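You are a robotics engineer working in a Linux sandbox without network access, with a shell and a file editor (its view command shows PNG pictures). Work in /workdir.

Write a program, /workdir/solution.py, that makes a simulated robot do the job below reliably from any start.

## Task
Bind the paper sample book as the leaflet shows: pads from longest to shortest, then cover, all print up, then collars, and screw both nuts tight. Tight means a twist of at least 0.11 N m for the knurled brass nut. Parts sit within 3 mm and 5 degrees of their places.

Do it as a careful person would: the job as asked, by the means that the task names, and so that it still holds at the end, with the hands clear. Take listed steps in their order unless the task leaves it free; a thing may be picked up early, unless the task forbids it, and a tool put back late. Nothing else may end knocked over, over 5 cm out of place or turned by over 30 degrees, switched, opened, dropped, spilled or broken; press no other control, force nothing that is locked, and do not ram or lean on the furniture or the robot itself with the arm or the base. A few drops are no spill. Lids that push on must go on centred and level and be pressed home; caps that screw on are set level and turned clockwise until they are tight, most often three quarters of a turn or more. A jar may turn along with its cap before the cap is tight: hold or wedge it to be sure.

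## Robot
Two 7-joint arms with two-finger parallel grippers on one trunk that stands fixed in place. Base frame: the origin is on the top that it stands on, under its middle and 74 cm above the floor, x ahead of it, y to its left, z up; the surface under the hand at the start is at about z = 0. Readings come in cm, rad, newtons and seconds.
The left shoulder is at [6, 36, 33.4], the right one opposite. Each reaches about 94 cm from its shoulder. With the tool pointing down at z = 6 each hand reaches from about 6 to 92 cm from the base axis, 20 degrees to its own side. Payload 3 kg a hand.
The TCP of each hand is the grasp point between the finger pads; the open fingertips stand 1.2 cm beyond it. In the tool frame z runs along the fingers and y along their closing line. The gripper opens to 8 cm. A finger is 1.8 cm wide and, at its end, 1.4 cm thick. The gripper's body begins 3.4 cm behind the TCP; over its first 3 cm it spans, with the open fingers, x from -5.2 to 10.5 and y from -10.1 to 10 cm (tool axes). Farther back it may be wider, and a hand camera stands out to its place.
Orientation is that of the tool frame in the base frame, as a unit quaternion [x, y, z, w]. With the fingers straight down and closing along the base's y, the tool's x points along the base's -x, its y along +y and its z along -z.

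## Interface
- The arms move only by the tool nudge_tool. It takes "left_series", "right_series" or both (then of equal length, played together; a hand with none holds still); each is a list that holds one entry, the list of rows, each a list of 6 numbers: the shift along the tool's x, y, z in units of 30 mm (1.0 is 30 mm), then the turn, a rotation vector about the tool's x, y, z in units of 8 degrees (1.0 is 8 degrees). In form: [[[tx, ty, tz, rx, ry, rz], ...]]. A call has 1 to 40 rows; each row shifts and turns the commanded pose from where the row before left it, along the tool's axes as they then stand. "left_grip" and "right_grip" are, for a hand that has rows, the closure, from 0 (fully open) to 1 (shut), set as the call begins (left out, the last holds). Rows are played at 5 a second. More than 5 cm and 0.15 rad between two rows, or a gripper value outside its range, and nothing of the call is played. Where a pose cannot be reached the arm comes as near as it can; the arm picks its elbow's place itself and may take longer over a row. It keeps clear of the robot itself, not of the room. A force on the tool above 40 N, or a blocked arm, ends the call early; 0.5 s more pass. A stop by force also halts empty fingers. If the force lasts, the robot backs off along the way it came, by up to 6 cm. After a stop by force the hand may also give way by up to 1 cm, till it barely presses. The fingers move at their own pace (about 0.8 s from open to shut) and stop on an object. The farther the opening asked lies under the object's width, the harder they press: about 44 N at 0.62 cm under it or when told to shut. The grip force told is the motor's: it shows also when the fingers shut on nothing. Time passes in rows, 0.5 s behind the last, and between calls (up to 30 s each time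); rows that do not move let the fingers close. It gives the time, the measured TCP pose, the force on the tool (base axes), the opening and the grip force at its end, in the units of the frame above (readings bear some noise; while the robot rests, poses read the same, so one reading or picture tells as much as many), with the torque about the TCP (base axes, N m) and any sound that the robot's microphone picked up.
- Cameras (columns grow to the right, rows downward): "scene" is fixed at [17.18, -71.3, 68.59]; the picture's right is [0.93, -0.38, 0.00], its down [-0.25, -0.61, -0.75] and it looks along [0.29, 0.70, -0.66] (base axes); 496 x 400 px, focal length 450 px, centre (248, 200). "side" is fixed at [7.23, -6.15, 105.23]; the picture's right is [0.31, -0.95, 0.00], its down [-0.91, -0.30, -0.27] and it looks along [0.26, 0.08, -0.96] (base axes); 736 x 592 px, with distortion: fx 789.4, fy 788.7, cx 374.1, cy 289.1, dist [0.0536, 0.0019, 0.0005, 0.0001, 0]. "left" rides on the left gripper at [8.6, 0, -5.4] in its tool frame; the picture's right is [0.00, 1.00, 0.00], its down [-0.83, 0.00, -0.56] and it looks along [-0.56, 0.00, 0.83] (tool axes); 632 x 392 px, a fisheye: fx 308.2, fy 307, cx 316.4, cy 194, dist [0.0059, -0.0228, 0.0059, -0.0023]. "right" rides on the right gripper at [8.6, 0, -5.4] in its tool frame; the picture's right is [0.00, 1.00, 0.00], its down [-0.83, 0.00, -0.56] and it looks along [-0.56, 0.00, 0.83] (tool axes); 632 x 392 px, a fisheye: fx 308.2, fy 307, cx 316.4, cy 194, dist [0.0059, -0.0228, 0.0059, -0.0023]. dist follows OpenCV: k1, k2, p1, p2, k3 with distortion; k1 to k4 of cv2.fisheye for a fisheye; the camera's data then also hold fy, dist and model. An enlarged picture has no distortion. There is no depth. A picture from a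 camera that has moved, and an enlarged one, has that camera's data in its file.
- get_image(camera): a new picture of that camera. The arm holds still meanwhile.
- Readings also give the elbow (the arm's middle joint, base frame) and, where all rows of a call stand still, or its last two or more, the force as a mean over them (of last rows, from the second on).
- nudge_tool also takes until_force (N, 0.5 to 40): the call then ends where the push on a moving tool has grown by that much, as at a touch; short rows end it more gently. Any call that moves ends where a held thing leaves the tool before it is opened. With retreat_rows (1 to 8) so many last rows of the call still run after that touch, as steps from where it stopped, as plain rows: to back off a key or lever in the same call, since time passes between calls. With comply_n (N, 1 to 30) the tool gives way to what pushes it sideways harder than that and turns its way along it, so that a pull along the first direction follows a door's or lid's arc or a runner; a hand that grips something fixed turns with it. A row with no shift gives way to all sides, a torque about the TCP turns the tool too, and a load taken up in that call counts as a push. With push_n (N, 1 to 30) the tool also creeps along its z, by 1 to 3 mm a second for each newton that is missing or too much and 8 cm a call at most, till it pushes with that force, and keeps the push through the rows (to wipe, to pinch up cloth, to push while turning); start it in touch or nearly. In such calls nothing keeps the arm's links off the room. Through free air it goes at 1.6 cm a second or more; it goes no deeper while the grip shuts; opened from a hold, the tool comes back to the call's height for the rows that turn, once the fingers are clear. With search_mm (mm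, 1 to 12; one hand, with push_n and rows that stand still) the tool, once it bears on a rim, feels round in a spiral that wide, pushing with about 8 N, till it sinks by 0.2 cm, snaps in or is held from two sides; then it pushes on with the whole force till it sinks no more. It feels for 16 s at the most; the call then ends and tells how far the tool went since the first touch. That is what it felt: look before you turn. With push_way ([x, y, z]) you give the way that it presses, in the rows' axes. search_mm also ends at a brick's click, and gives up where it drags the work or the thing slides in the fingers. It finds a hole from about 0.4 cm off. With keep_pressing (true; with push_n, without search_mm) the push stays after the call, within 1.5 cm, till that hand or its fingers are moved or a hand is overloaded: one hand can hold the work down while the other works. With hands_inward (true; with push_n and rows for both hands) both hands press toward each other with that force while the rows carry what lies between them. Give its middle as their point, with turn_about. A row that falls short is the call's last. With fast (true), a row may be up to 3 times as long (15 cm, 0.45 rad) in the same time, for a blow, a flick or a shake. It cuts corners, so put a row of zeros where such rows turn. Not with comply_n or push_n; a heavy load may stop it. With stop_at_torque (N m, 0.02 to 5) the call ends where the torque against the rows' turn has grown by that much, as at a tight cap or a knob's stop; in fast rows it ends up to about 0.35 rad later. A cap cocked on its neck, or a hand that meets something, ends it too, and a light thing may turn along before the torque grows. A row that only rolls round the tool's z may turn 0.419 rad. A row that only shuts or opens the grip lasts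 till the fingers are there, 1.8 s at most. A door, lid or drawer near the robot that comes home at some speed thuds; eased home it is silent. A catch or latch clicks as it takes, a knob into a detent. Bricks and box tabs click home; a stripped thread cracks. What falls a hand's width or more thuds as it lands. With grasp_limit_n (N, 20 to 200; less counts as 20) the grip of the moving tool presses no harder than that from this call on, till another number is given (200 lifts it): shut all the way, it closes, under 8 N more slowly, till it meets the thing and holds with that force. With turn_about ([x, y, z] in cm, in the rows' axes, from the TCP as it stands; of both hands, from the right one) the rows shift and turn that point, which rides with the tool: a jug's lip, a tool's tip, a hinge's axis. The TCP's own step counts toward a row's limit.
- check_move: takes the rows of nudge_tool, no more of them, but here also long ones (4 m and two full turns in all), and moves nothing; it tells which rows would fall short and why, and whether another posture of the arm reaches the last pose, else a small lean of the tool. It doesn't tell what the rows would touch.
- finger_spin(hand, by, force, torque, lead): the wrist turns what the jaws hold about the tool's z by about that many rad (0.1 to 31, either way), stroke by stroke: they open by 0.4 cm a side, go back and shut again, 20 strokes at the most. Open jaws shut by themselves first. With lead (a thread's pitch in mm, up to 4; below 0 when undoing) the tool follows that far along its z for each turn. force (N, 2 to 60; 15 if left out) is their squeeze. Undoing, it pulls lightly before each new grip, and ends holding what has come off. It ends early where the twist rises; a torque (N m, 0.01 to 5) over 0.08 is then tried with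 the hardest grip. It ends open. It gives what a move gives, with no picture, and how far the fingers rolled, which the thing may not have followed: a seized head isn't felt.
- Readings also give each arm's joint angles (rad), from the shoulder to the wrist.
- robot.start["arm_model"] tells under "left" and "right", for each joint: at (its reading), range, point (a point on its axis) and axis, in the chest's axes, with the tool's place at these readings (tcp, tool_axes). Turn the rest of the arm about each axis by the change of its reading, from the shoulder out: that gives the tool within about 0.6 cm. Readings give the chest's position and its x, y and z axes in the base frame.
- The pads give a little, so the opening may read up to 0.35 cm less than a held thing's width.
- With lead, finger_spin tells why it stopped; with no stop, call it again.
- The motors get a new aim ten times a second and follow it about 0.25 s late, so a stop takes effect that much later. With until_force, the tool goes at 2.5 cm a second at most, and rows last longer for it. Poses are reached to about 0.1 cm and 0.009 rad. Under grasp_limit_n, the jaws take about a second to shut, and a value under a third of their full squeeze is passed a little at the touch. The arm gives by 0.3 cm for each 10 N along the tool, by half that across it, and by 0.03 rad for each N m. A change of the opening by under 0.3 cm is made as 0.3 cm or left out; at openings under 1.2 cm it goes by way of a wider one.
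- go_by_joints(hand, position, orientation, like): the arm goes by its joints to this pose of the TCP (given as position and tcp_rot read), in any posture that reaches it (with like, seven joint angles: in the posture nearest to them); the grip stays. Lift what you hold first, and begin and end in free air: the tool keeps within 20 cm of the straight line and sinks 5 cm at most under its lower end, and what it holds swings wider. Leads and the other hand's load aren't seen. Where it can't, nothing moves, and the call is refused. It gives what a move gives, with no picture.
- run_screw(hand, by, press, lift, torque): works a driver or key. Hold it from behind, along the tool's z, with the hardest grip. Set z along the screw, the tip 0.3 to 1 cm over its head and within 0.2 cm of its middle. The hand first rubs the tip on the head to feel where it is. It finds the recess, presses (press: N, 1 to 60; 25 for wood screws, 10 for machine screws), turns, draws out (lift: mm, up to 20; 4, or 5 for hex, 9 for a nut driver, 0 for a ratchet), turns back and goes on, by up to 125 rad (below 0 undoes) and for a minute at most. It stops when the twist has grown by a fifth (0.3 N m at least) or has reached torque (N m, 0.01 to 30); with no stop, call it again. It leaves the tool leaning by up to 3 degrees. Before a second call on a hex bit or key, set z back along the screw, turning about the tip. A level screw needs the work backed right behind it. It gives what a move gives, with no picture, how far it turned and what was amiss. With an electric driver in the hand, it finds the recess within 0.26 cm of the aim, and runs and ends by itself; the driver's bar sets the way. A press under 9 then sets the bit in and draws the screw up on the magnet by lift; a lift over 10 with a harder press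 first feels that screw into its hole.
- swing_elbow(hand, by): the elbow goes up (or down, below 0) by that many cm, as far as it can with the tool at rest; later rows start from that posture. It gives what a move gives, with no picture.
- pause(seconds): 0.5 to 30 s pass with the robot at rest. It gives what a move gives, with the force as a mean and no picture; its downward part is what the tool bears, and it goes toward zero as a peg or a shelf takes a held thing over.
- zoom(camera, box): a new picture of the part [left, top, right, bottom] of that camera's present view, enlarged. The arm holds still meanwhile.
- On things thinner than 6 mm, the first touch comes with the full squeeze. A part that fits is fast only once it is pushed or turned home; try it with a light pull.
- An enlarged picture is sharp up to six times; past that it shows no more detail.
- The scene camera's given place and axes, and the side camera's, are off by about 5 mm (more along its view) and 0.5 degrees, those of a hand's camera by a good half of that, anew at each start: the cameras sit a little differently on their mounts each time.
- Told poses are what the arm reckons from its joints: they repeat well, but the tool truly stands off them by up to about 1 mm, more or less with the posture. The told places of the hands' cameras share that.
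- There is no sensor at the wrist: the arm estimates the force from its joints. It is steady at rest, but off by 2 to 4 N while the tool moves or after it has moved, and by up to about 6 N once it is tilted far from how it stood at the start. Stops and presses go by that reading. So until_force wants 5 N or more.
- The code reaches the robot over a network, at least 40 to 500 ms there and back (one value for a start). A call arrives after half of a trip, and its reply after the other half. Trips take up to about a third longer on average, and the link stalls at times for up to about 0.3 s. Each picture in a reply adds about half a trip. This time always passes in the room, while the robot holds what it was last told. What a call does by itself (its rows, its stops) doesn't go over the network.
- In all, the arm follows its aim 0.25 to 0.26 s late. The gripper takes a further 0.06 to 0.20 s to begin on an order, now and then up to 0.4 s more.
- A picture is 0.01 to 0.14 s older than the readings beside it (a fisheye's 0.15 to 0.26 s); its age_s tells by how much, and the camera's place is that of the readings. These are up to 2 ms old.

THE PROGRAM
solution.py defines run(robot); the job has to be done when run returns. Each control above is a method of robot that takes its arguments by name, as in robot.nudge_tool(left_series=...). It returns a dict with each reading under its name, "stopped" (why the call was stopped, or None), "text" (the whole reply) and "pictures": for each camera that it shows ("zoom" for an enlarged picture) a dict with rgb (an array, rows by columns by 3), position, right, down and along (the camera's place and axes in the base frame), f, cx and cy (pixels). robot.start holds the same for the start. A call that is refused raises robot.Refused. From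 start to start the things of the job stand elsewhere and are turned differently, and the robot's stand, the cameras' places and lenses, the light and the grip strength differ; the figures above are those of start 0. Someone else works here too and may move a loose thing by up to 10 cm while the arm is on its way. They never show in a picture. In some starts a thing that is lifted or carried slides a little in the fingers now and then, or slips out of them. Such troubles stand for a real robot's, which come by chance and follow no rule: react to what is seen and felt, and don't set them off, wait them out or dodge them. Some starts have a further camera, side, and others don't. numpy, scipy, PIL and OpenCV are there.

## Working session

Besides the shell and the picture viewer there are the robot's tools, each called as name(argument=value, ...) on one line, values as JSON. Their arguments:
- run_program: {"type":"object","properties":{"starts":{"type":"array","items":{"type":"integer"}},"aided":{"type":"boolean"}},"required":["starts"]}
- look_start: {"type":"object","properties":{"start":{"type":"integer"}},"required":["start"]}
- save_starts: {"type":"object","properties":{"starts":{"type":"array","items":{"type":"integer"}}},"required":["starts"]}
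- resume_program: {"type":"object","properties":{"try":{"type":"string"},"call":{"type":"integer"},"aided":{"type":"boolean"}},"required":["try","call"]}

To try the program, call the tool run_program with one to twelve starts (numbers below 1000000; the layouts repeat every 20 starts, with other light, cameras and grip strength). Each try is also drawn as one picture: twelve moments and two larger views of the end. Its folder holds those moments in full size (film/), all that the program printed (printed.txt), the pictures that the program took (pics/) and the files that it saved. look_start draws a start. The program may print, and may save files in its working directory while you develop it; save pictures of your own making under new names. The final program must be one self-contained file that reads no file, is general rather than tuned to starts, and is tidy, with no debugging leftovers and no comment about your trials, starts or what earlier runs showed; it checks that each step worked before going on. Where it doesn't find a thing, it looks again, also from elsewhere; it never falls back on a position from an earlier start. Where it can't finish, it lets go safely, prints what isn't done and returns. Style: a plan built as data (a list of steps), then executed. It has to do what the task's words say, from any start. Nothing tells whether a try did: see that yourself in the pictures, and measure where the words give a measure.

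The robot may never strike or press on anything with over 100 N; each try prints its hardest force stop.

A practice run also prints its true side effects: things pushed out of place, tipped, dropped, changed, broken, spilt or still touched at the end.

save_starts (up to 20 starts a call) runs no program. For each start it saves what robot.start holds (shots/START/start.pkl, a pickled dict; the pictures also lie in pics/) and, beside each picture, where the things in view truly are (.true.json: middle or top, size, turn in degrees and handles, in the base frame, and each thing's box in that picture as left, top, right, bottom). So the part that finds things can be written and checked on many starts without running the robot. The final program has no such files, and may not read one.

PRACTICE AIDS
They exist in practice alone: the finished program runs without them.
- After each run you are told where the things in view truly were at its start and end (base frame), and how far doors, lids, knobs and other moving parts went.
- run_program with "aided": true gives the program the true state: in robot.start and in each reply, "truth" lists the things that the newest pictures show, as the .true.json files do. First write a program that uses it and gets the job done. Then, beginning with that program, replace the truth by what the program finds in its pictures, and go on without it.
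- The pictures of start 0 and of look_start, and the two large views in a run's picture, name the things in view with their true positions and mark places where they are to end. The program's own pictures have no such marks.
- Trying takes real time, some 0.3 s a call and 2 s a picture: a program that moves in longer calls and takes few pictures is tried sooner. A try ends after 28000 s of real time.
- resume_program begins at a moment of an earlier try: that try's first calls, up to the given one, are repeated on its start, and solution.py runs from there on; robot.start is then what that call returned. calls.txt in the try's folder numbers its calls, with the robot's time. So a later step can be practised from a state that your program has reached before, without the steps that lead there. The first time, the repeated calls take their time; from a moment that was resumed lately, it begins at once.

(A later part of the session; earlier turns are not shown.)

```bash
cd /workdir; python3 -c "
import pickle,json,glob
for i in range(20):
    s=pickle.load(open(f'shots/{i}/start.pkl','rb'))
    print('==',i, s['left_position'], s['right_position'], s['chest position'], [ (c,p['rgb'].shape,[round(x,1) for x in p['position']],p['f']) for c,p in s['pictures'].items() if c in('scene','side')])
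    T={}
    for f in sorted(glob.glob(f'shots/{i}/pics/*.true.json')):
        for t in json.load(open(f))['things']:
            T[(t['name'],tuple(t['centre']))]=t
    for k in sorted(T): t=T[k]; print('   ',t['name'],t['centre'],t['size'],t['yaw'],t['tilt'],t['foot_top_z'])
" | sed 's/np.float64//g' | head -400
```

```text
== 0 [49.98, 23.3, 28.77] [61.77, -22.67, 31.45] [0.01, -0.01, 33.39] [('scene', (400, 496, 3), [(17.2), (-71.3), (68.6)], 450.1), ('side', (592, 736, 3), [(7.2), (-6.2), (105.2)], 789.4)]
    back board with posts [29.5, 2.0, 3.9] [20.0, 5.6, 7.2] -90.0 0 [0.3, 7.5]
    blue paper pad [40.8, -26.5, 1.9] [18.2, 5.6, 0.6] -90.0 0 [1.6, 2.2]
    front cover [45.5, 11.7, 1.8] [8.4, 5.6, 0.3] -86.0 0 [1.6, 1.9]
    green paper pad [23.6, -26.5, 1.9] [16.8, 5.6, 0.6] -90.0 0 [1.6, 2.2]
    knurled brass nut [49.3, -2.6, 1.5] [1.8, 1.7, 1.4] -127.0 0 [0.8, 2.3]
    knurled brass nut [49.9, 1.1, 1.5] [1.8, 1.7, 1.4] 22.0 0 [0.8, 2.3]
    left pad board [36.5, 30.5, 0.8] [22.0, 33.0, 1.6] -90.0 0 [0.0, 1.6]
    orange paper pad [49.4, -26.5, 1.9] [14.0, 5.6, 0.6] -90.0 0 [1.6, 2.2]
    pink paper pad [40.8, 30.5, 1.9] [11.2, 5.6, 0.6] -90.0 0 [1.6, 2.2]
    purple paper pad [32.2, 30.5, 1.9] [19.6, 5.6, 0.6] -90.0 0 [1.6, 2.2]
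    red paper pad [23.6, 30.5, 1.9] [12.6, 5.6, 0.6] -90.0 0 [1.6, 2.2]
    sample book leaflet [62.6, 2.0, 13.3] [42.0, 19.3, 26.5] -90.0 0 [0.0, 26.5]
    steel collar [39.5, -5.0, 0.4] [1.5, 1.5, 0.8] 124.0 0 [0.0, 0.8]
    steel collar [46.7, -6.5, 1.2] [1.5, 1.5, 0.8] -113.0 0 [0.8, 1.6]
    white paper pad [32.2, -26.5, 1.9] [9.8, 5.6, 0.6] -90.0 0 [1.6, 2.2]
    yellow paper pad [49.4, 30.5, 1.9] [15.4, 5.6, 0.6] -90.0 0 [1.6, 2.2]
== 1 [51.0, 29.85, 30.16] [50.63, -13.42, 26.46] [0.01, -0.02, 33.41] [('scene', (400, 496, 3), [(23.0), (66.3), (84.0)], 536.7), ('side', (592, 736, 3), [(-1.5), (11.2), (106.5)], 802.6)]
    back board with posts [29.5, 2.0, 3.9] [20.0, 5.6, 7.2] -90.0 0 [0.3, 7.5]
    blue paper pad [41.2, -27.9, 1.9] [18.2, 5.6, 0.6] -89.0 0 [1.6, 2.2]
    cover board [44.0, 2.0, 0.8] [27.0, 7.5, 1.6] -90.0 0 [0.0, 1.6]
    front cover [44.0, 10.5, 1.8] [8.4, 5.6, 0.3] -90.0 0 [1.6, 1.9]
    green paper pad [24.0, -28.1, 1.9] [16.8, 5.6, 0.6] -89.0 0 [1.6, 2.2]
    knurled brass nut [38.8, -6.1, 0.7] [1.8, 1.7, 1.4] 23.0 0 [0.0, 1.5]
    knurled brass nut [49.9, -13.2, 0.7] [1.8, 1.7, 1.4] -116.0 0 [0.0, 1.5]
    orange paper pad [49.8, -27.8, 1.9] [14.0, 5.6, 0.6] -89.0 0 [1.6, 2.2]
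    pink paper pad [40.6, 29.1, 1.9] [11.2, 5.6, 0.6] -89.0 0 [1.6, 2.2]
    purple paper pad [32.0, 29.0, 1.9] [19.6, 5.6, 0.6] -89.0 0 [1.6, 2.2]
    red paper pad [23.4, 28.9, 1.9] [12.6, 5.6, 0.6] -89.0 0 [1.6, 2.2]
    sample book leaflet [62.7, 0.8, 13.3] [42.0, 19.3, 26.5] -89.0 0 [0.0, 26.5]
    steel collar [40.5, 0.5, 1.2] [1.5, 1.5, 0.8] -143.0 0 [0.8, 1.6]
    steel collar [49.3, 14.6, 0.4] [1.5, 1.5, 0.8] -59.0 0 [0.0, 0.8]
    white paper pad [32.6, -28.0, 1.9] [9.8, 5.6, 0.6] -89.0 0 [1.6, 2.2]
    yellow paper pad [49.2, 29.2, 1.9] [15.4, 5.6, 0.6] -89.0 0 [1.6, 2.2]
== 2 [56.47, 23.84, 29.75] [58.39, -21.74, 27.91] [0.01, -0.0, 33.38] [('scene', (400, 496, 3), [(17.8), (-2.3), (108.9)], 542.0), ('side', (592, 736, 3), [(0.6), (68.0), (75.0)], 736.7)]
    back board with posts [29.5, 2.0, 3.9] [20.0, 5.6, 7.2] -90.0 0 [0.3, 7.5]
    blue paper pad [40.8, -26.5, 1.9] [18.2, 5.6, 0.6] -90.0 0 [1.6, 2.2]
    front cover [45.3, 10.7, 1.8] [8.4, 5.6, 0.3] -93.0 0 [1.6, 1.9]
    green paper pad [23.6, -26.5, 1.9] [16.8, 5.6, 0.6] -90.0 0 [1.6, 2.2]
    knurled brass nut [42.0, 2.9, 1.5] [1.8, 1.7, 1.4] -87.0 0 [0.8, 2.3]
    knurled brass nut [48.1, -3.8, 1.5] [1.8, 1.7, 1.4] -80.0 0 [0.8, 2.3]
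    orange paper pad [49.4, -26.5, 1.9] [14.0, 5.6, 0.6] -90.0 0 [1.6, 2.2]
    pink paper pad [40.8, 30.5, 1.9] [11.2, 5.6, 0.6] -90.0 0 [1.6, 2.2]
    purple paper pad [32.2, 30.5, 1.9] [19.6, 5.6, 0.6] -90.0 0 [1.6, 2.2]
    red paper pad [23.6, 30.5, 1.9] [12.6, 5.6, 0.6] -90.0 0 [1.6, 2.2]
    right pad board [36.5, -26.5, 0.8] [22.0, 33.0, 1.6] -90.0 0 [0.0, 1.6]
    sample book leaflet [62.6, 2.0, 13.3] [42.0, 19.3, 26.5] -90.0 0 [0.0, 26.5]
    steel collar [40.1, -5.1, 0.7] [1.5, 1.5, 0.8] -91.0 90 [-0.3, 1.7]
    steel collar [42.8, -8.5, 1.2] [1.5, 1.5, 0.8] -74.0 0 [0.8, 1.6]
    white paper pad [32.2, -26.5, 1.9] [9.8, 5.6, 0.6] -90.0 0 [1.6, 2.2]
    yellow paper pad [49.4, 30.5, 1.9] [15.4, 5.6, 0.6] -90.0 0 [1.6, 2.2]
== 3 [51.97, 21.0, 34.78] [60.18, -17.47, 35.09] [-0.01, -0.0, 33.42] [('scene', (400, 496, 3), [(6.8), (-70.7), (66.7)], 437.4), ('side', (592, 736, 3), [(-0.9), (18.9), (102.2)], 618.7)]
    back board with posts [29.5, 2.0, 3.9] [20.0, 5.6, 7.2] -90.0 0 [0.3, 7.5]
    blue paper pad [40.8, -26.5, 1.9] [18.2, 5.6, 0.6] -90.0 0 [1.6, 2.2]
    front cover [44.0, 10.5, 1.8] [8.4, 5.6, 0.3] -90.0 0 [1.6, 1.9]
    green paper pad [23.6, -26.5, 1.9] [16.8, 5.6, 0.6] -90.0 0 [1.6, 2.2]
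    knurled brass nut [38.3, -3.2, 0.7] [1.8, 1.7, 1.4] -31.0 0 [0.0, 1.5]
    knurled brass nut [49.0, -4.4, 0.7] [1.8, 1.7, 1.4] 35.0 0 [0.0, 1.5]
    left pad board [36.5, 30.5, 0.8] [22.0, 33.0, 1.6] -90.0 0 [0.0, 1.6]
    orange paper pad [49.4, -26.5, 1.9] [14.0, 5.6, 0.6] -90.0 0 [1.6, 2.2]
    pink paper pad [40.8, 30.5, 1.9] [11.2, 5.6, 0.6] -90.0 0 [1.6, 2.2]
    purple paper pad [32.2, 30.5, 1.9] [19.6, 5.6, 0.6] -90.0 0 [1.6, 2.2]
    red paper pad [23.6, 30.5, 1.9] [12.6, 5.6, 0.6] -90.0 0 [1.6, 2.2]
    sample book leaflet [62.6, 2.0, 13.3] [42.0, 19.3, 26.5] -90.0 0 [0.0, 26.5]
    steel collar [39.7, 2.6, 0.7] [1.5, 1.5, 0.8] 87.0 90 [-0.3, 1.7]
    steel collar [49.0, -12.7, 0.4] [1.5, 1.5, 0.8] 134.0 0 [0.0, 0.8]
    white paper pad [32.2, -26.5, 1.9] [9.8, 5.6, 0.6] -90.0 0 [1.6, 2.2]
    yellow paper pad [49.4, 30.5, 1.9] [15.4, 5.6, 0.6] -90.0 0 [1.6, 2.2]
== 4 [52.76, 17.8, 28.51] [48.47, -28.08, 28.01] [-0.0, 0.0, 33.4] [('scene', (400, 496, 3), [(1.6), (-78.4), (65.4)], 499.1), ('side', (592, 736, 3), [(-0.8), (11.4), (106.0)], 802.6)]
    back board with posts [29.5, -3.0, 3.9] [20.0, 5.6, 7.2] -90.0 0 [0.3, 7.5]
    blue paper pad [40.8, -31.5, 1.9] [18.2, 5.6, 0.6] -90.0 0 [1.6, 2.2]
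    front cover [44.0, 5.5, 1.8] [8.4, 5.6, 0.3] -90.0 0 [1.6, 1.9]
    green paper pad [23.6, -31.5, 1.9] [16.8, 5.6, 0.6] -90.0 0 [1.6, 2.2]
    knurled brass nut [41.3, -11.5, 1.5] [1.8, 1.7, 1.4] -43.0 0 [0.8, 2.3]
    knurled brass nut [49.3, -17.0, 0.7] [1.8, 1.7, 1.4] -2.0 0 [0.0, 1.5]
    orange paper pad [49.4, -31.5, 1.9] [14.0, 5.6, 0.6] -90.0 0 [1.6, 2.2]
    pink paper pad [40.8, 25.5, 1.9] [11.2, 5.6, 0.6] -90.0 0 [1.6, 2.2]
    purple paper pad [32.2, 25.5, 1.9] [19.6, 5.6, 0.6] -90.0 0 [1.6, 2.2]
    red paper pad [23.6, 25.5, 1.9] [12.6, 5.6, 0.6] -90.0 0 [1.6, 2.2]
    right pad board [36.5, -31.5, 0.8] [22.0, 33.0, 1.6] -90.0 0 [0.0, 1.6]
    sample book leaflet [62.6, -3.0, 13.3] [42.0, 19.3, 26.5] -90.0 0 [0.0, 26.5]
    steel collar [39.2, -7.0, 0.4] [1.5, 1.5, 0.8] 12.0 0 [0.0, 0.8]
    steel collar [41.9, 12.3, 0.4] [1.5, 1.5, 0.8] -18.0 0 [0.0, 0.8]
    white paper pad [32.2, -31.5, 1.9] [9.8, 5.6, 0.6] -90.0 0 [1.6, 2.2]
    yellow paper pad [49.4, 25.5, 1.9] [15.4, 5.6, 0.6] -90.0 0 [1.6, 2.2]
== 5 [50.7, 13.67, 34.47] [52.36, -28.24, 35.59] [-0.0, -0.02, 33.4] [('scene', (400, 496, 3), [(0.3), (-75.3), (70.0)], 462.7), ('side', (592, 736, 3), [(-1.7), (8.0), (106.5)], 802.6)]
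    back board with posts [29.8, -4.4, 3.9] [20.0, 5.6, 7.2] -87.0 0 [0.3, 7.5]
    blue paper pad [40.8, -31.5, 1.9] [18.2, 5.6, 0.6] -90.0 0 [1.6, 2.2]
    cover board [44.4, -2.4, 0.8] [27.0, 7.5, 1.6] -93.0 0 [0.0, 1.6]
    front cover [44.8, 6.0, 1.8] [8.4, 5.6, 0.3] -93.0 0 [1.6, 1.9]
    green paper pad [23.6, -31.5, 1.9] [16.8, 5.6, 0.6] -90.0 0 [1.6, 2.2]
    knurled brass nut [40.8, -17.9, 0.7] [1.8, 1.7, 1.4] 9.0 0 [0.0, 1.5]
    knurled brass nut [47.9, -17.6, 0.7] [1.8, 1.7, 1.4] 100.0 0 [0.0, 1.5]
    orange paper pad [49.4, -31.5, 1.9] [14.0, 5.6, 0.6] -90.0 0 [1.6, 2.2]
    pink paper pad [40.9, 25.5, 1.9] [11.2, 5.6, 0.6] -90.0 0 [1.6, 2.2]
    purple paper pad [32.3, 25.5, 1.9] [19.6, 5.6, 0.6] -90.0 0 [1.6, 2.2]
    red paper pad [23.6, 25.5, 1.9] [12.6, 5.6, 0.6] -90.0 0 [1.6, 2.2]
    sample book leaflet [62.6, -3.1, 13.3] [42.0, 19.3, 26.5] -90.0 0 [0.0, 26.5]
    steel collar [41.1, -5.0, 1.2] [1.5, 1.5, 0.8] -103.0 0 [0.8, 1.6]
    steel collar [46.9, -9.3, 1.2] [1.5, 1.5, 0.8] -62.0 0 [0.8, 1.6]
    white paper pad [32.2, -31.5, 1.9] [9.8, 5.6, 0.6] -90.0 0 [1.6, 2.2]
    yellow paper pad [49.5, 25.4, 1.9] [15.4, 5.6, 0.6] -90.0 0 [1.6, 2.2]
== 6 [51.84, 40.92, 31.21] [55.31, -9.15, 25.63] [0.02, -0.0, 33.39] [('scene', (400, 496, 3), [(16.8), (82.6), (68.5)], 465.1), ('side', (592, 736, 3), [(9.3), (6.0), (108.9)], 783.6)]
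    back board with posts [29.5, 7.0, 3.9] [20.0, 5.6, 7.2] -90.0 0 [0.3, 7.5]
    blue paper pad [41.1, -22.7, 1.9] [18.2, 5.6, 0.6] -89.0 0 [1.6, 2.2]
    cover board [44.0, 7.0, 0.8] [27.0, 7.5, 1.6] -90.0 0 [0.0, 1.6]
    front cover [44.0, 15.5, 1.8] [8.4, 5.6, 0.3] -90.0 0 [1.6, 1.9]
    green paper pad [23.9, -23.0, 1.9] [16.8, 5.6, 0.6] -89.0 0 [1.6, 2.2]
    knurled brass nut [38.9, 2.9, 0.7] [1.8, 1.7, 1.4] 19.0 0 [0.0, 1.5]
    knurled brass nut [49.5, 19.5, 0.7] [1.8, 1.7, 1.4] 167.0 0 [0.0, 1.5]
    orange paper pad [49.7, -22.5, 1.9] [14.0, 5.6, 0.6] -89.0 0 [1.6, 2.2]
    pink paper pad [40.0, 34.3, 1.9] [11.2, 5.6, 0.6] -89.0 0 [1.6, 2.2]
    purple paper pad [31.4, 34.1, 1.9] [19.6, 5.6, 0.6] -89.0 0 [1.6, 2.2]
    red paper pad [22.8, 34.0, 1.9] [12.6, 5.6, 0.6] -89.0 0 [1.6, 2.2]
    sample book leaflet [62.4, 6.2, 13.3] [42.0, 19.3, 26.5] -89.0 0 [0.0, 26.5]
    steel collar [39.2, -7.9, 0.4] [1.5, 1.5, 0.8] 150.0 0 [0.0, 0.8]
    steel collar [49.5, 13.6, 0.4] [1.5, 1.5, 0.8] -99.0 0 [0.0, 0.8]
    white paper pad [32.5, -22.8, 1.9] [9.8, 5.6, 0.6] -89.0 0 [1.6, 2.2]
    yellow paper pad [48.6, 34.5, 1.9] [15.4, 5.6, 0.6] -89.0 0 [1.6, 2.2]
== 7 [50.96, 19.84, 26.62] [56.64, -22.86, 26.89] [0.01, -0.01, 33.4] [('scene', (400, 496, 3), [(6.0), (-73.7), (64.1)], 492.5), ('side', (592, 736, 3), [(12.4), (-7.8), (143.6)], 802.6)]
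    back board with posts [29.5, 2.0, 3.9] [20.0, 5.6, 7.2] -90.0 0 [0.3, 7.5]
    blue paper pad [40.8, -26.5, 1.9] [18.2, 5.6, 0.6] -90.0 0 [1.6, 2.2]
    front cover [44.0, 10.5, 1.8] [8.4, 5.6, 0.3] -90.0 0 [1.6, 1.9]
    green paper pad [23.6, -26.5, 1.9] [16.8, 5.6, 0.6] -90.0 0 [1.6, 2.2]
    knurled brass nut [39.0, -12.5, 0.7] [1.8, 1.7, 1.4] -130.0 0 [0.0, 1.5]
    knurled brass nut [47.3, -10.5, 1.5] [1.8, 1.7, 1.4] 164.0 0 [0.8, 2.3]
    left pad board [36.5, 30.5, 0.8] [22.0, 33.0, 1.6] -90.0 0 [0.0, 1.6]
    orange paper pad [49.4, -26.5, 1.9] [14.0, 5.6, 0.6] -90.0 0 [1.6, 2.2]
    pink paper pad [40.8, 30.5, 1.9] [11.2, 5.6, 0.6] -90.0 0 [1.6, 2.2]
    purple paper pad [32.2, 30.5, 1.9] [19.6, 5.6, 0.6] -90.0 0 [1.6, 2.2]
    red paper pad [23.6, 30.5, 1.9] [12.6, 5.6, 0.6] -90.0 0 [1.6, 2.2]
    sample book leaflet [62.6, 2.0, 13.3] [42.0, 19.3, 26.5] -90.0 0 [0.0, 26.5]
    steel collar [40.4, -4.1, 1.2] [1.5, 1.5, 0.8] 21.0 0 [0.8, 1.6]
    steel collar [49.8, -2.1, 0.4] [1.5, 1.5, 0.8] 172.0 0 [0.0, 0.8]
    white paper pad [32.2, -26.5, 1.9] [9.8, 5.6, 0.6] -90.0 0 [1.6, 2.2]
    yellow paper pad [49.4, 30.5, 1.9] [15.4, 5.6, 0.6] -90.0 0 [1.6, 2.2]
== 8 [47.93, 23.66, 31.34] [63.18, -12.68, 27.43] [0.01, 0.01, 33.4] [('scene', (400, 496, 3), [(9.9), (65.4), (78.7)], 494.9), ('side', (592, 736, 3), [(6.6), (-12.7), (103.6)], 781.5)]
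    back board with posts [29.5, 2.0, 3.9] [20.0, 5.6, 7.2] -90.0 0 [0.3, 7.5]
    blue paper pad [40.8, -26.5, 1.9] [18.2, 5.6, 0.6] -90.0 0 [1.6, 2.2]
    front cover [44.0, 10.5, 1.8] [8.4, 5.6, 0.3] -90.0 0 [1.6, 1.9]
    green paper pad [23.6, -26.5, 1.9] [16.8, 5.6, 0.6] -90.0 0 [1.6, 2.2]
    knurled brass nut [38.9, -11.8, 0.7] [1.8, 1.7, 1.4] -88.0 0 [0.0, 1.5]
    knurled brass nut [39.2, 0.2, 0.7] [1.8, 1.7, 1.4] 68.0 0 [0.0, 1.5]
    left pad board [36.5, 30.5, 0.8] [22.0, 33.0, 1.6] -90.0 0 [0.0, 1.6]
    orange paper pad [49.4, -26.5, 1.9] [14.0, 5.6, 0.6] -90.0 0 [1.6, 2.2]
    pink paper pad [40.8, 30.5, 1.9] [11.2, 5.6, 0.6] -90.0 0 [1.6, 2.2]
    purple paper pad [32.2, 30.5, 1.9] [19.6, 5.6, 0.6] -90.0 0 [1.6, 2.2]
    red paper pad [23.6, 30.5, 1.9] [12.6, 5.6, 0.6] -90.0 0 [1.6, 2.2]
    sample book leaflet [62.6, 2.0, 13.3] [42.0, 19.3, 26.5] -90.0 0 [0.0, 26.5]
    steel collar [47.1, -10.8, 1.2] [1.5, 1.5, 0.8] -109.0 0 [0.8, 1.6]
    steel collar [49.6, 7.9, 0.4] [1.5, 1.5, 0.8] -107.0 0 [0.0, 0.8]
    white paper pad [32.2, -26.5, 1.9] [9.8, 5.6, 0.6] -90.0 0 [1.6, 2.2]
    yellow paper pad [49.4, 30.5, 1.9] [15.4, 5.6, 0.6] -90.0 0 [1.6, 2.2]
== 9 [55.05, 24.54, 35.47] [48.29, -20.0, 25.97] [0.02, 0.0, 33.39] [('scene', (400, 496, 3), [(2.2), (71.3), (73.8)], 490.4), ('side', (592, 736, 3), [(-4.5), (7.0), (104.7)], 729.4)]
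    back board with posts [29.5, 2.0, 3.9] [20.0, 5.6, 7.2] -90.0 0 [0.3, 7.5]
    blue paper pad [40.8, -26.5, 1.9] [18.2, 5.6, 0.6] -90.0 0 [1.6, 2.2]
    front cover [45.2, 10.3, 1.8] [8.4, 5.6, 0.3] -90.0 0 [1.6, 1.9]
    green paper pad [23.6, -26.5, 1.9] [16.8, 5.6, 0.6] -90.0 0 [1.6, 2.2]
    knurled brass nut [39.6, 1.5, 0.7] [1.8, 1.7, 1.4] 142.0 0 [0.0, 1.5]
    knurled brass nut [48.5, -2.0, 1.5] [1.8, 1.7, 1.4] 17.0 0 [0.8, 2.3]
    orange paper pad [49.4, -26.5, 1.9] [14.0, 5.6, 0.6] -90.0 0 [1.6, 2.2]
    pink paper pad [40.8, 30.5, 1.9] [11.2, 5.6, 0.6] -90.0 0 [1.6, 2.2]
    purple paper pad [32.2, 30.5, 1.9] [19.6, 5.6, 0.6] -90.0 0 [1.6, 2.2]
    red paper pad [23.6, 30.5, 1.9] [12.6, 5.6, 0.6] -90.0 0 [1.6, 2.2]
    right pad board [36.5, -26.5, 0.8] [22.0, 33.0, 1.6] -90.0 0 [0.0, 1.6]
    sample book leaflet [62.6, 2.0, 13.3] [42.0, 19.3, 26.5] -90.0 0 [0.0, 26.5]
    steel collar [38.4, -11.1, 0.4] [1.5, 1.5, 0.8] -98.0 0 [0.0, 0.8]
    steel collar [46.6, -5.4, 1.2] [1.5, 1.5, 0.8] 165.0 0 [0.8, 1.6]
    white paper pad [32.2, -26.5, 1.9] [9.8, 5.6, 0.6] -90.0 0 [1.6, 2.2]
    yellow paper pad [49.4, 30.5, 1.9] [15.4, 5.6, 0.6] -90.0 0 [1.6, 2.2]
== 10 [52.79, 29.6, 27.2] [63.18, -17.27, 32.11] [-0.01, -0.01, 33.39] [('scene', (400, 496, 3), [(11.1), (-63.7), (75.9)], 539.9), ('side', (592, 736, 3), [(9.4), (-11.1), (104.6)], 781.0)]
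    back board with posts [29.5, 2.0, 3.9] [20.0, 5.6, 7.2] -90.0 0 [0.3, 7.5]
    blue paper pad [40.8, -26.5, 1.9] [18.2, 5.6, 0.6] -90.0 0 [1.6, 2.2]
    front cover [44.0, 10.5, 1.8] [8.4, 5.6, 0.3] -90.0 0 [1.6, 1.9]
    green paper pad [23.6, -26.5, 1.9] [16.8, 5.6, 0.6] -90.0 0 [1.6, 2.2]
    knurled brass nut [48.9, -13.0, 0.9] [1.8, 1.7, 1.4] -146.0 90 [-0.3, 2.0]
    knurled brass nut [49.8, 10.9, 0.7] [1.8, 1.7, 1.4] 92.0 0 [0.0, 1.5]
    left pad board [36.5, 30.5, 0.8] [22.0, 33.0, 1.6] -90.0 0 [0.0, 1.6]
    orange paper pad [49.4, -26.5, 1.9] [14.0, 5.6, 0.6] -90.0 0 [1.6, 2.2]
    pink paper pad [40.8, 30.5, 1.9] [11.2, 5.6, 0.6] -90.0 0 [1.6, 2.2]
    purple paper pad [32.2, 30.5, 1.9] [19.6, 5.6, 0.6] -90.0 0 [1.6, 2.2]
    red paper pad [23.6, 30.5, 1.9] [12.6, 5.6, 0.6] -90.0 0 [1.6, 2.2]
    sample book leaflet [62.6, 2.0, 13.3] [42.0, 19.3, 26.5] -90.0 0 [0.0, 26.5]
    steel collar [41.1, -12.5, 0.4] [1.5, 1.5, 0.8] -54.0 0 [0.0, 0.8]
    steel collar [47.3, -1.8, 1.2] [1.5, 1.5, 0.8] 77.0 0 [0.8, 1.6]
    white paper pad [32.2, -26.5, 1.9] [9.8, 5.6, 0.6] -90.0 0 [1.6, 2.2]
    yellow paper pad [49.4, 30.5, 1.9] [15.4, 5.6, 0.6] -90.0 0 [1.6, 2.2]
== 11 [63.0, 21.76, 25.82] [59.14, -22.72, 25.59] [-0.01, -0.0, 33.39] [('scene', (400, 496, 3), [(4.7), (-76.2), (62.6)], 478.2), ('side', (592, 736, 3), [(-5.7), (-0.0), (137.8)], 802.6)]
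    back board with posts [29.5, -3.0, 3.9] [20.0, 5.6, 7.2] -90.0 0 [0.3, 7.5]
    blue paper pad [40.8, -31.5, 1.9] [18.2, 5.6, 0.6] -90.0 0 [1.6, 2.2]
    front cover [44.0, 5.5, 1.8] [8.4, 5.6, 0.3] -90.0 0 [1.6, 1.9]
    green paper pad [23.6, -31.5, 1.9] [16.8, 5.6, 0.6] -90.0 0 [1.6, 2.2]
    knurled brass nut [39.3, -6.1, 0.7] [1.8, 1.7, 1.4] -85.0 0 [0.0, 1.5]
    knurled brass nut [49.6, 6.4, 0.7] [1.8, 1.7, 1.4] -151.0 0 [0.0, 1.5]
    orange paper pad [49.4, -31.5, 1.9] [14.0, 5.6, 0.6] -90.0 0 [1.6, 2.2]
    pink paper pad [40.8, 25.5, 1.9] [11.2, 5.6, 0.6] -90.0 0 [1.6, 2.2]
    purple paper pad [32.2, 25.5, 1.9] [19.6, 5.6, 0.6] -90.0 0 [1.6, 2.2]
    red paper pad [23.6, 25.5, 1.9] [12.6, 5.6, 0.6] -90.0 0 [1.6, 2.2]
    right pad board [36.5, -31.5, 0.8] [22.0, 33.0, 1.6] -90.0 0 [0.0, 1.6]
    sample book leaflet [62.6, -3.0, 13.3] [42.0, 19.3, 26.5] -90.0 0 [0.0, 26.5]
    steel collar [45.4, -8.5, 1.2] [1.5, 1.5, 0.8] -56.0 0 [0.8, 1.6]
    steel collar [49.9, -16.9, 0.4] [1.5, 1.5, 0.8] 30.0 0 [0.0, 0.8]
    white paper pad [32.2, -31.5, 1.9] [9.8, 5.6, 0.6] -90.0 0 [1.6, 2.2]
    yellow paper pad [49.4, 25.5, 1.9] [15.4, 5.6, 0.6] -90.0 0 [1.6, 2.2]
== 12 [54.09, 30.03, 35.71] [55.31, -17.86, 25.73] [0.0, 0.01, 33.4] [('scene', (400, 496, 3), [(3.4), (78.8), (63.3)], 498.9), ('side', (592, 736, 3), [(-5.7), (-13.7), (102.7)], 655.5)]
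    back board with posts [29.5, 2.0, 3.9] [20.0, 5.6, 7.2] -90.0 0 [0.3, 7.5]
    blue paper pad [40.8, -26.5, 1.9] [18.2, 5.6, 0.6] -90.0 0 [1.6, 2.2]
    front cover [44.0, 10.5, 1.8] [8.4, 5.6, 0.3] -90.0 0 [1.6, 1.9]
    green paper pad [23.6, -26.5, 1.9] [16.8, 5.6, 0.6] -90.0 0 [1.6, 2.2]
    knurled brass nut [38.9, -6.5, 0.7] [1.8, 1.7, 1.4] -7.0 0 [0.0, 1.5]
    knurled brass nut [49.3, 2.7, 0.9] [1.8, 1.7, 1.4] -86.0 90 [0.0, 1.7]
    orange paper pad [49.4, -26.5, 1.9] [14.0, 5.6, 0.6] -90.0 0 [1.6, 2.2]
    pink paper pad [40.8, 30.5, 1.9] [11.2, 5.6, 0.6] -90.0 0 [1.6, 2.2]
    purple paper pad [32.2, 30.5, 1.9] [19.6, 5.6, 0.6] -90.0 0 [1.6, 2.2]
    red paper pad [23.6, 30.5, 1.9] [12.6, 5.6, 0.6] -90.0 0 [1.6, 2.2]
    right pad board [36.5, -26.5, 0.8] [22.0, 33.0, 1.6] -90.0 0 [0.0, 1.6]
    sample book leaflet [62.6, 2.0, 13.3] [42.0, 19.3, 26.5] -90.0 0 [0.0, 26.5]
    steel collar [43.8, 17.0, 0.4] [1.5, 1.5, 0.8] 70.0 0 [0.0, 0.8]
    steel collar [49.7, 16.1, 0.4] [1.5, 1.5, 0.8] -142.0 0 [0.0, 0.8]
    white paper pad [32.2, -26.5, 1.9] [9.8, 5.6, 0.6] -90.0 0 [1.6, 2.2]
    yellow paper pad [49.4, 30.5, 1.9] [15.4, 5.6, 0.6] -90.0 0 [1.6, 2.2]
== 13 [55.3, 21.2, 31.55] [55.17, -19.81, 34.6] [0.01, -0.01, 33.41] [('scene', (400, 496, 3), [(29.8), (-86.2), (41.5)], 514.6), ('side', (592, 736, 3), [(7.3), (-9.3), (107.4)], 802.6)]
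    back board with posts [29.5, 2.0, 3.9] [20.0, 5.6, 7.2] -90.0 0 [0.3, 7.5]
    blue paper pad [40.8, -26.5, 1.9] [18.2, 5.6, 0.6] -90.0 0 [1.6, 2.2]
    front cover [44.0, 10.5, 1.8] [8.4, 5.6, 0.3] -90.0 0 [1.6, 1.9]
    green paper pad [23.6, -26.5, 1.9] [16.8, 5.6, 0.6] -90.0 0 [1.6, 2.2]
    knurled brass nut [38.2, 1.1, 0.7] [1.8, 1.7, 1.4] 60.0 0 [0.0, 1.5]
    knurled brass nut [45.1, -13.1, 0.7] [1.8, 1.7, 1.4] 0.0 0 [0.0, 1.5]
    left pad board [36.5, 30.5, 0.8] [22.0, 33.0, 1.6] -90.0 0 [0.0, 1.6]
    orange paper pad [49.4, -26.5, 1.9] [14.0, 5.6, 0.6] -90.0 0 [1.6, 2.2]
    pink paper pad [40.8, 30.5, 1.9] [11.2, 5.6, 0.6] -90.0 0 [1.6, 2.2]
    purple paper pad [32.2, 30.5, 1.9] [19.6, 5.6, 0.6] -90.0 0 [1.6, 2.2]
    red paper pad [23.6, 30.5, 1.9] [12.6, 5.6, 0.6] -90.0 0 [1.6, 2.2]
    sample book leaflet [62.6, 2.0, 13.3] [42.0, 19.3, 26.5] -90.0 0 [0.0, 26.5]
    steel collar [39.5, -3.6, 0.4] [1.5, 1.5, 0.8] -174.0 0 [0.0, 0.8]
    steel collar [49.6, -6.6, 0.4] [1.5, 1.5, 0.8] 74.0 0 [0.0, 0.8]
    white paper pad [32.2, -26.5, 1.9] [9.8, 5.6, 0.6] -90.0 0 [1.6, 2.2]
    yellow paper pad [49.4, 30.5, 1.9] [15.4, 5.6, 0.6] -90.0 0 [1.6, 2.2]
== 14 [58.36, 33.25, 25.49] [59.34, -16.65, 29.72] [-0.02, 0.0, 33.4] [('scene', (400, 496, 3), [(32.2), (-63.8), (80.4)], 477.5), ('side', (592, 736, 3), [(10.9), (3.6), (107.4)], 802.6)]
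    back board with posts [29.5, 2.0, 3.9] [20.0, 5.6, 7.2] -90.0 0 [0.3, 7.5]
    blue paper pad [40.8, -26.5, 1.9] [18.2, 5.6, 0.6] -90.0 0 [1.6, 2.2]
    front cover [44.0, 10.5, 1.8] [8.4, 5.6, 0.3] -90.0 0 [1.6, 1.9]
    green paper pad [23.6, -26.5, 1.9] [16.8, 5.6, 0.6] -90.0 0 [1.6, 2.2]
    knurled brass nut [39.2, -6.2, 0.7] [1.8, 1.7, 1.4] -18.0 0 [0.0, 1.5]
    knurled brass nut [49.1, -6.2, 0.7] [1.8, 1.7, 1.4] 131.0 0 [0.0, 1.5]
    left pad board [36.5, 30.5, 0.8] [22.0, 33.0, 1.6] -90.0 0 [0.0, 1.6]
    orange paper pad [49.4, -26.5, 1.9] [14.0, 5.6, 0.6] -90.0 0 [1.6, 2.2]
    pink paper pad [40.8, 30.5, 1.9] [11.2, 5.6, 0.6] -90.0 0 [1.6, 2.2]
    purple paper pad [32.2, 30.5, 1.9] [19.6, 5.6, 0.6] -90.0 0 [1.6, 2.2]
    red paper pad [23.6, 30.5, 1.9] [12.6, 5.6, 0.6] -90.0 0 [1.6, 2.2]
    sample book leaflet [62.6, 2.0, 13.3] [42.0, 19.3, 26.5] -90.0 0 [0.0, 26.5]
    steel collar [39.7, -0.2, 0.8] [1.5, 1.5, 0.8] 72.0 47 [-0.2, 1.8]
    steel collar [49.5, 2.8, 0.4] [1.5, 1.5, 0.8] -174.0 0 [0.0, 0.8]
    white paper pad [32.2, -26.5, 1.9] [9.8, 5.6, 0.6] -90.0 0 [1.6, 2.2]
    yellow paper pad [49.4, 30.5, 1.9] [15.4, 5.6, 0.6] -90.0 0 [1.6, 2.2]
== 15 [53.17, 30.79, 25.35] [59.9, -19.28, 25.59] [0.0, -0.01, 33.41] [('scene', (400, 496, 3), [(12.0), (66.3), (79.5)], 547.6), ('side', (592, 736, 3), [(7.8), (1.2), (106.9)], 802.6)]
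    back board with posts [29.5, 2.0, 3.9] [20.0, 5.6, 7.2] -90.0 0 [0.3, 7.5]
    blue paper pad [41.3, -27.6, 1.9] [18.2, 5.6, 0.6] -89.0 0 [1.6, 2.2]
    front cover [44.8, 10.9, 1.8] [8.4, 5.6, 0.3] -88.0 0 [1.6, 1.9]
    green paper pad [24.1, -28.0, 1.9] [16.8, 5.6, 0.6] -89.0 0 [1.6, 2.2]
    knurled brass nut [45.2, -13.2, 0.7] [1.8, 1.7, 1.4] 174.0 0 [0.0, 1.5]
    knurled brass nut [48.6, 1.4, 1.5] [1.8, 1.7, 1.4] -94.0 0 [0.8, 2.3]
    left pad board [35.6, 29.3, 0.8] [22.0, 33.0, 1.6] -89.0 0 [0.0, 1.6]
    orange paper pad [49.9, -27.4, 1.9] [14.0, 5.6, 0.6] -89.0 0 [1.6, 2.2]
    pink paper pad [40.0, 29.4, 1.9] [11.2, 5.6, 0.6] -89.0 0 [1.6, 2.2]
    purple paper pad [31.4, 29.2, 1.9] [19.6, 5.6, 0.6] -89.0 0 [1.6, 2.2]
    red paper pad [22.8, 29.0, 1.9] [12.6, 5.6, 0.6] -89.0 0 [1.6, 2.2]
    sample book leaflet [62.4, 1.4, 13.3] [42.0, 19.3, 26.5] -89.0 0 [0.0, 26.5]
    steel collar [39.5, -2.8, 0.4] [1.5, 1.5, 0.8] 25.0 0 [0.0, 0.8]
    steel collar [39.6, -6.1, 0.4] [1.5, 1.5, 0.8] 129.0 0 [0.0, 0.8]
    white paper pad [32.7, -27.8, 1.9] [9.8, 5.6, 0.6] -89.0 0 [1.6, 2.2]
    yellow paper pad [48.6, 29.6, 1.9] [15.4, 5.6, 0.6] -89.0 0 [1.6, 2.2]
== 16 [64.12, 25.24, 30.98] [58.47, -37.16, 32.93] [0.01, 0.01, 33.38] [('scene', (400, 496, 3), [(12.2), (-68.8), (77.9)], 482.8), ('side', (592, 736, 3), [(4.5), (-1.7), (105.4)], 713.5)]
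    back board with posts [30.2, -4.8, 3.9] [20.0, 5.6, 7.2] -88.0 0 [0.3, 7.5]
    blue paper pad [40.8, -31.5, 1.9] [18.2, 5.6, 0.6] -90.0 0 [1.6, 2.2]
    front cover [45.6, 6.4, 1.8] [8.4, 5.6, 0.3] -93.0 0 [1.6, 1.9]
    green paper pad [23.6, -31.5, 1.9] [16.8, 5.6, 0.6] -90.0 0 [1.6, 2.2]
    knurled brass nut [48.5, -5.8, 1.5] [1.8, 1.7, 1.4] 74.0 0 [0.8, 2.3]
    knurled brass nut [49.7, -18.2, 0.7] [1.8, 1.7, 1.4] 169.0 0 [0.0, 1.5]
    orange paper pad [49.4, -31.5, 1.9] [14.0, 5.6, 0.6] -90.0 0 [1.6, 2.2]
    pink paper pad [40.8, 25.5, 1.9] [11.2, 5.6, 0.6] -90.0 0 [1.6, 2.2]
    purple paper pad [32.2, 25.5, 1.9] [19.6, 5.6, 0.6] -90.0 0 [1.6, 2.2]
    red paper pad [23.6, 25.5, 1.9] [12.6, 5.6, 0.6] -90.0 0 [1.6, 2.2]
    right pad board [36.5, -31.5, 0.8] [22.0, 33.0, 1.6] -90.0 0 [0.0, 1.6]
    sample book leaflet [62.6, -3.0, 13.3] [42.0, 19.3, 26.5] -90.0 0 [0.0, 26.5]
    steel collar [38.5, -4.6, 0.4] [1.5, 1.5, 0.8] 99.0 0 [0.0, 0.8]
    steel collar [46.1, -9.1, 1.2] [1.5, 1.5, 0.8] -1.0 0 [0.8, 1.6]
    white paper pad [32.2, -31.5, 1.9] [9.8, 5.6, 0.6] -90.0 0 [1.6, 2.2]
    yellow paper pad [49.4, 25.5, 1.9] [15.4, 5.6, 0.6] -90.0 0 [1.6, 2.2]
== 17 [54.47, 31.9, 34.86] [53.92, -15.28, 33.46] [0.0, -0.02, 33.4] [('scene', (400, 496, 3), [(31.2), (-58.1), (87.6)], 497.0), ('side', (592, 736, 3), [(-2.0), (4.0), (105.9)], 762.3)]
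    back board with posts [29.5, 2.0, 3.9] [20.0, 5.6, 7.2] -90.0 0 [0.3, 7.5]
    blue paper pad [40.8, -26.5, 1.9] [18.2, 5.6, 0.6] -90.0 0 [1.6, 2.2]
    cover board [44.0, 2.0, 0.8] [27.0, 7.5, 1.6] -90.0 0 [0.0, 1.6]
    front cover [44.0, 10.5, 1.8] [8.4, 5.6, 0.3] -90.0 0 [1.6, 1.9]
    green paper pad [23.6, -26.5, 1.9] [16.8, 5.6, 0.6] -90.0 0 [1.6, 2.2]
    knurled brass nut [40.4, 3.7, 1.5] [1.8, 1.7, 1.4] 45.0 0 [0.8, 2.3]
    knurled brass nut [49.4, 15.8, 0.7] [1.8, 1.7, 1.4] 157.0 0 [0.0, 1.5]
    orange paper pad [49.4, -26.5, 1.9] [14.0, 5.6, 0.6] -90.0 0 [1.6, 2.2]
    pink paper pad [40.8, 30.5, 1.9] [11.2, 5.6, 0.6] -90.0 0 [1.6, 2.2]
    purple paper pad [32.2, 30.5, 1.9] [19.6, 5.6, 0.6] -90.0 0 [1.6, 2.2]
    red paper pad [23.6, 30.5, 1.9] [12.6, 5.6, 0.6] -90.0 0 [1.6, 2.2]
    sample book leaflet [62.6, 2.0, 13.3] [42.0, 19.3, 26.5] -90.0 0 [0.0, 26.5]
    steel collar [38.4, -13.1, 0.4] [1.5, 1.5, 0.8] 39.0 0 [0.0, 0.8]
    steel collar [42.0, -12.1, 0.8] [1.5, 1.5, 0.8] -154.0 48 [-0.2, 1.8]
    white paper pad [32.2, -26.5, 1.9] [9.8, 5.6, 0.6] -90.0 0 [1.6, 2.2]
    yellow paper pad [49.4, 30.5, 1.9] [15.4, 5.6, 0.6] -90.0 0 [1.6, 2.2]
== 18 [51.28, 18.08, 27.97] [55.52, -23.95, 32.11] [0.0, -0.02, 33.4] [('scene', (400, 496, 3), [(4.9), (71.8), (68.6)], 485.5), ('side', (592, 736, 3), [(5.2), (-19.6), (106.2)], 734.7)]
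    back board with posts [29.5, -3.0, 3.9] [20.0, 5.6, 7.2] -90.0 0 [0.3, 7.5]
    blue paper pad [41.0, -30.8, 1.9] [18.2, 5.6, 0.6] -90.0 0 [1.6, 2.2]
    front cover [44.0, 5.5, 1.8] [8.4, 5.6, 0.3] -90.0 0 [1.6, 1.9]
    green paper pad [23.8, -31.0, 1.9] [16.8, 5.6, 0.6] -90.0 0 [1.6, 2.2]
    knurled brass nut [46.2, -15.1, 1.5] [1.8, 1.7, 1.4] -54.0 0 [0.8, 2.3]
    knurled brass nut [48.8, -2.4, 0.7] [1.8, 1.7, 1.4] 133.0 0 [0.0, 1.5]
    left pad board [36.2, 26.1, 0.8] [22.0, 33.0, 1.6] -90.0 0 [0.0, 1.6]
    orange paper pad [49.6, -30.8, 1.9] [14.0, 5.6, 0.6] -90.0 0 [1.6, 2.2]
    pink paper pad [40.5, 26.2, 1.9] [11.2, 5.6, 0.6] -90.0 0 [1.6, 2.2]
    purple paper pad [31.9, 26.1, 1.9] [19.6, 5.6, 0.6] -90.0 0 [1.6, 2.2]
    red paper pad [23.3, 26.0, 1.9] [12.6, 5.6, 0.6] -90.0 0 [1.6, 2.2]
    sample book leaflet [62.6, -2.2, 13.3] [42.0, 19.3, 26.5] -90.0 0 [0.0, 26.5]
    steel collar [39.6, -5.6, 0.8] [1.5, 1.5, 0.8] -109.0 41 [-0.2, 1.7]
    steel collar [41.7, -1.7, 1.2] [1.5, 1.5, 0.8] 47.0 0 [0.8, 1.6]
    white paper pad [32.4, -30.9, 1.9] [9.8, 5.6, 0.6] -90.0 0 [1.6, 2.2]
    yellow paper pad [49.1, 26.2, 1.9] [15.4, 5.6, 0.6] -90.0 0 [1.6, 2.2]
== 19 [53.81, 15.37, 27.41] [51.25, -30.45, 33.33] [-0.01, -0.0, 33.39] [('scene', (400, 496, 3), [(23.7), (73.4), (67.6)], 455.1), ('side', (592, 736, 3), [(-5.8), (-4.5), (104.9)], 789.9)]
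    back board with posts [29.5, -3.0, 3.9] [20.0, 5.6, 7.2] -90.0 0 [0.3, 7.5]
    blue paper pad [40.9, -33.3, 1.9] [18.2, 5.6, 0.6] -90.0 0 [1.6, 2.2]
    front cover [44.0, 5.5, 1.8] [8.4, 5.6, 0.3] -90.0 0 [1.6, 1.9]
    green paper pad [23.7, -33.3, 1.9] [16.8, 5.6, 0.6] -90.0 0 [1.6, 2.2]
    knurled brass nut [38.4, -11.2, 0.9] [1.8, 1.7, 1.4] 82.0 90 [-0.3, 2.0]
    knurled brass nut [49.2, -17.7, 0.7] [1.8, 1.7, 1.4] -65.0 0 [0.0, 1.5]
    left pad board [36.6, 23.7, 0.8] [22.0, 33.0, 1.6] -90.0 0 [0.0, 1.6]
    orange paper pad [49.5, -33.3, 1.9] [14.0, 5.6, 0.6] -90.0 0 [1.6, 2.2]
    pink paper pad [40.9, 23.7, 1.9] [11.2, 5.6, 0.6] -90.0 0 [1.6, 2.2]
    purple paper pad [32.3, 23.7, 1.9] [19.6, 5.6, 0.6] -90.0 0 [1.6, 2.2]
    red paper pad [23.7, 23.7, 1.9] [12.6, 5.6, 0.6] -90.0 0 [1.6, 2.2]
    sample book leaflet [62.7, -4.8, 13.3] [42.0, 19.3, 26.5] -90.0 0 [0.0, 26.5]
    steel collar [39.5, -4.0, 0.4] [1.5, 1.5, 0.8] 79.0 0 [0.0, 0.8]
    steel collar [49.4, -1.9, 0.4] [1.5, 1.5, 0.8] -123.0 0 [0.0, 0.8]
    white paper pad [32.3, -33.3, 1.9] [9.8, 5.6, 0.6] -90.0 0 [1.6, 2.2]
    yellow paper pad [49.5, 23.7, 1.9] [15.4, 5.6, 0.6] -90.0 0 [1.6, 2.2]
```

```bash
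cd /workdir; mkdir -p v; python3 -c "
import cv2,numpy as np
for g in range(0,20,4):
    ims=[cv2.imread(f'shots/{i}/pics/000_side.png') for i in range(g,g+4)]
    cv2.imwrite(f'v/side_{g}.png',np.vstack([np.hstack(ims[:2]),np.hstack(ims[2:])]))
ims=[cv2.imread(f'shots/{i}/pics/000_scene.png') for i in range(20)]
cv2.imwrite('v/scene_all.png',np.vstack([np.hstack(ims[r*4:r*4+4]) for r in range(5)]))
"
```

```text
(no output)
```

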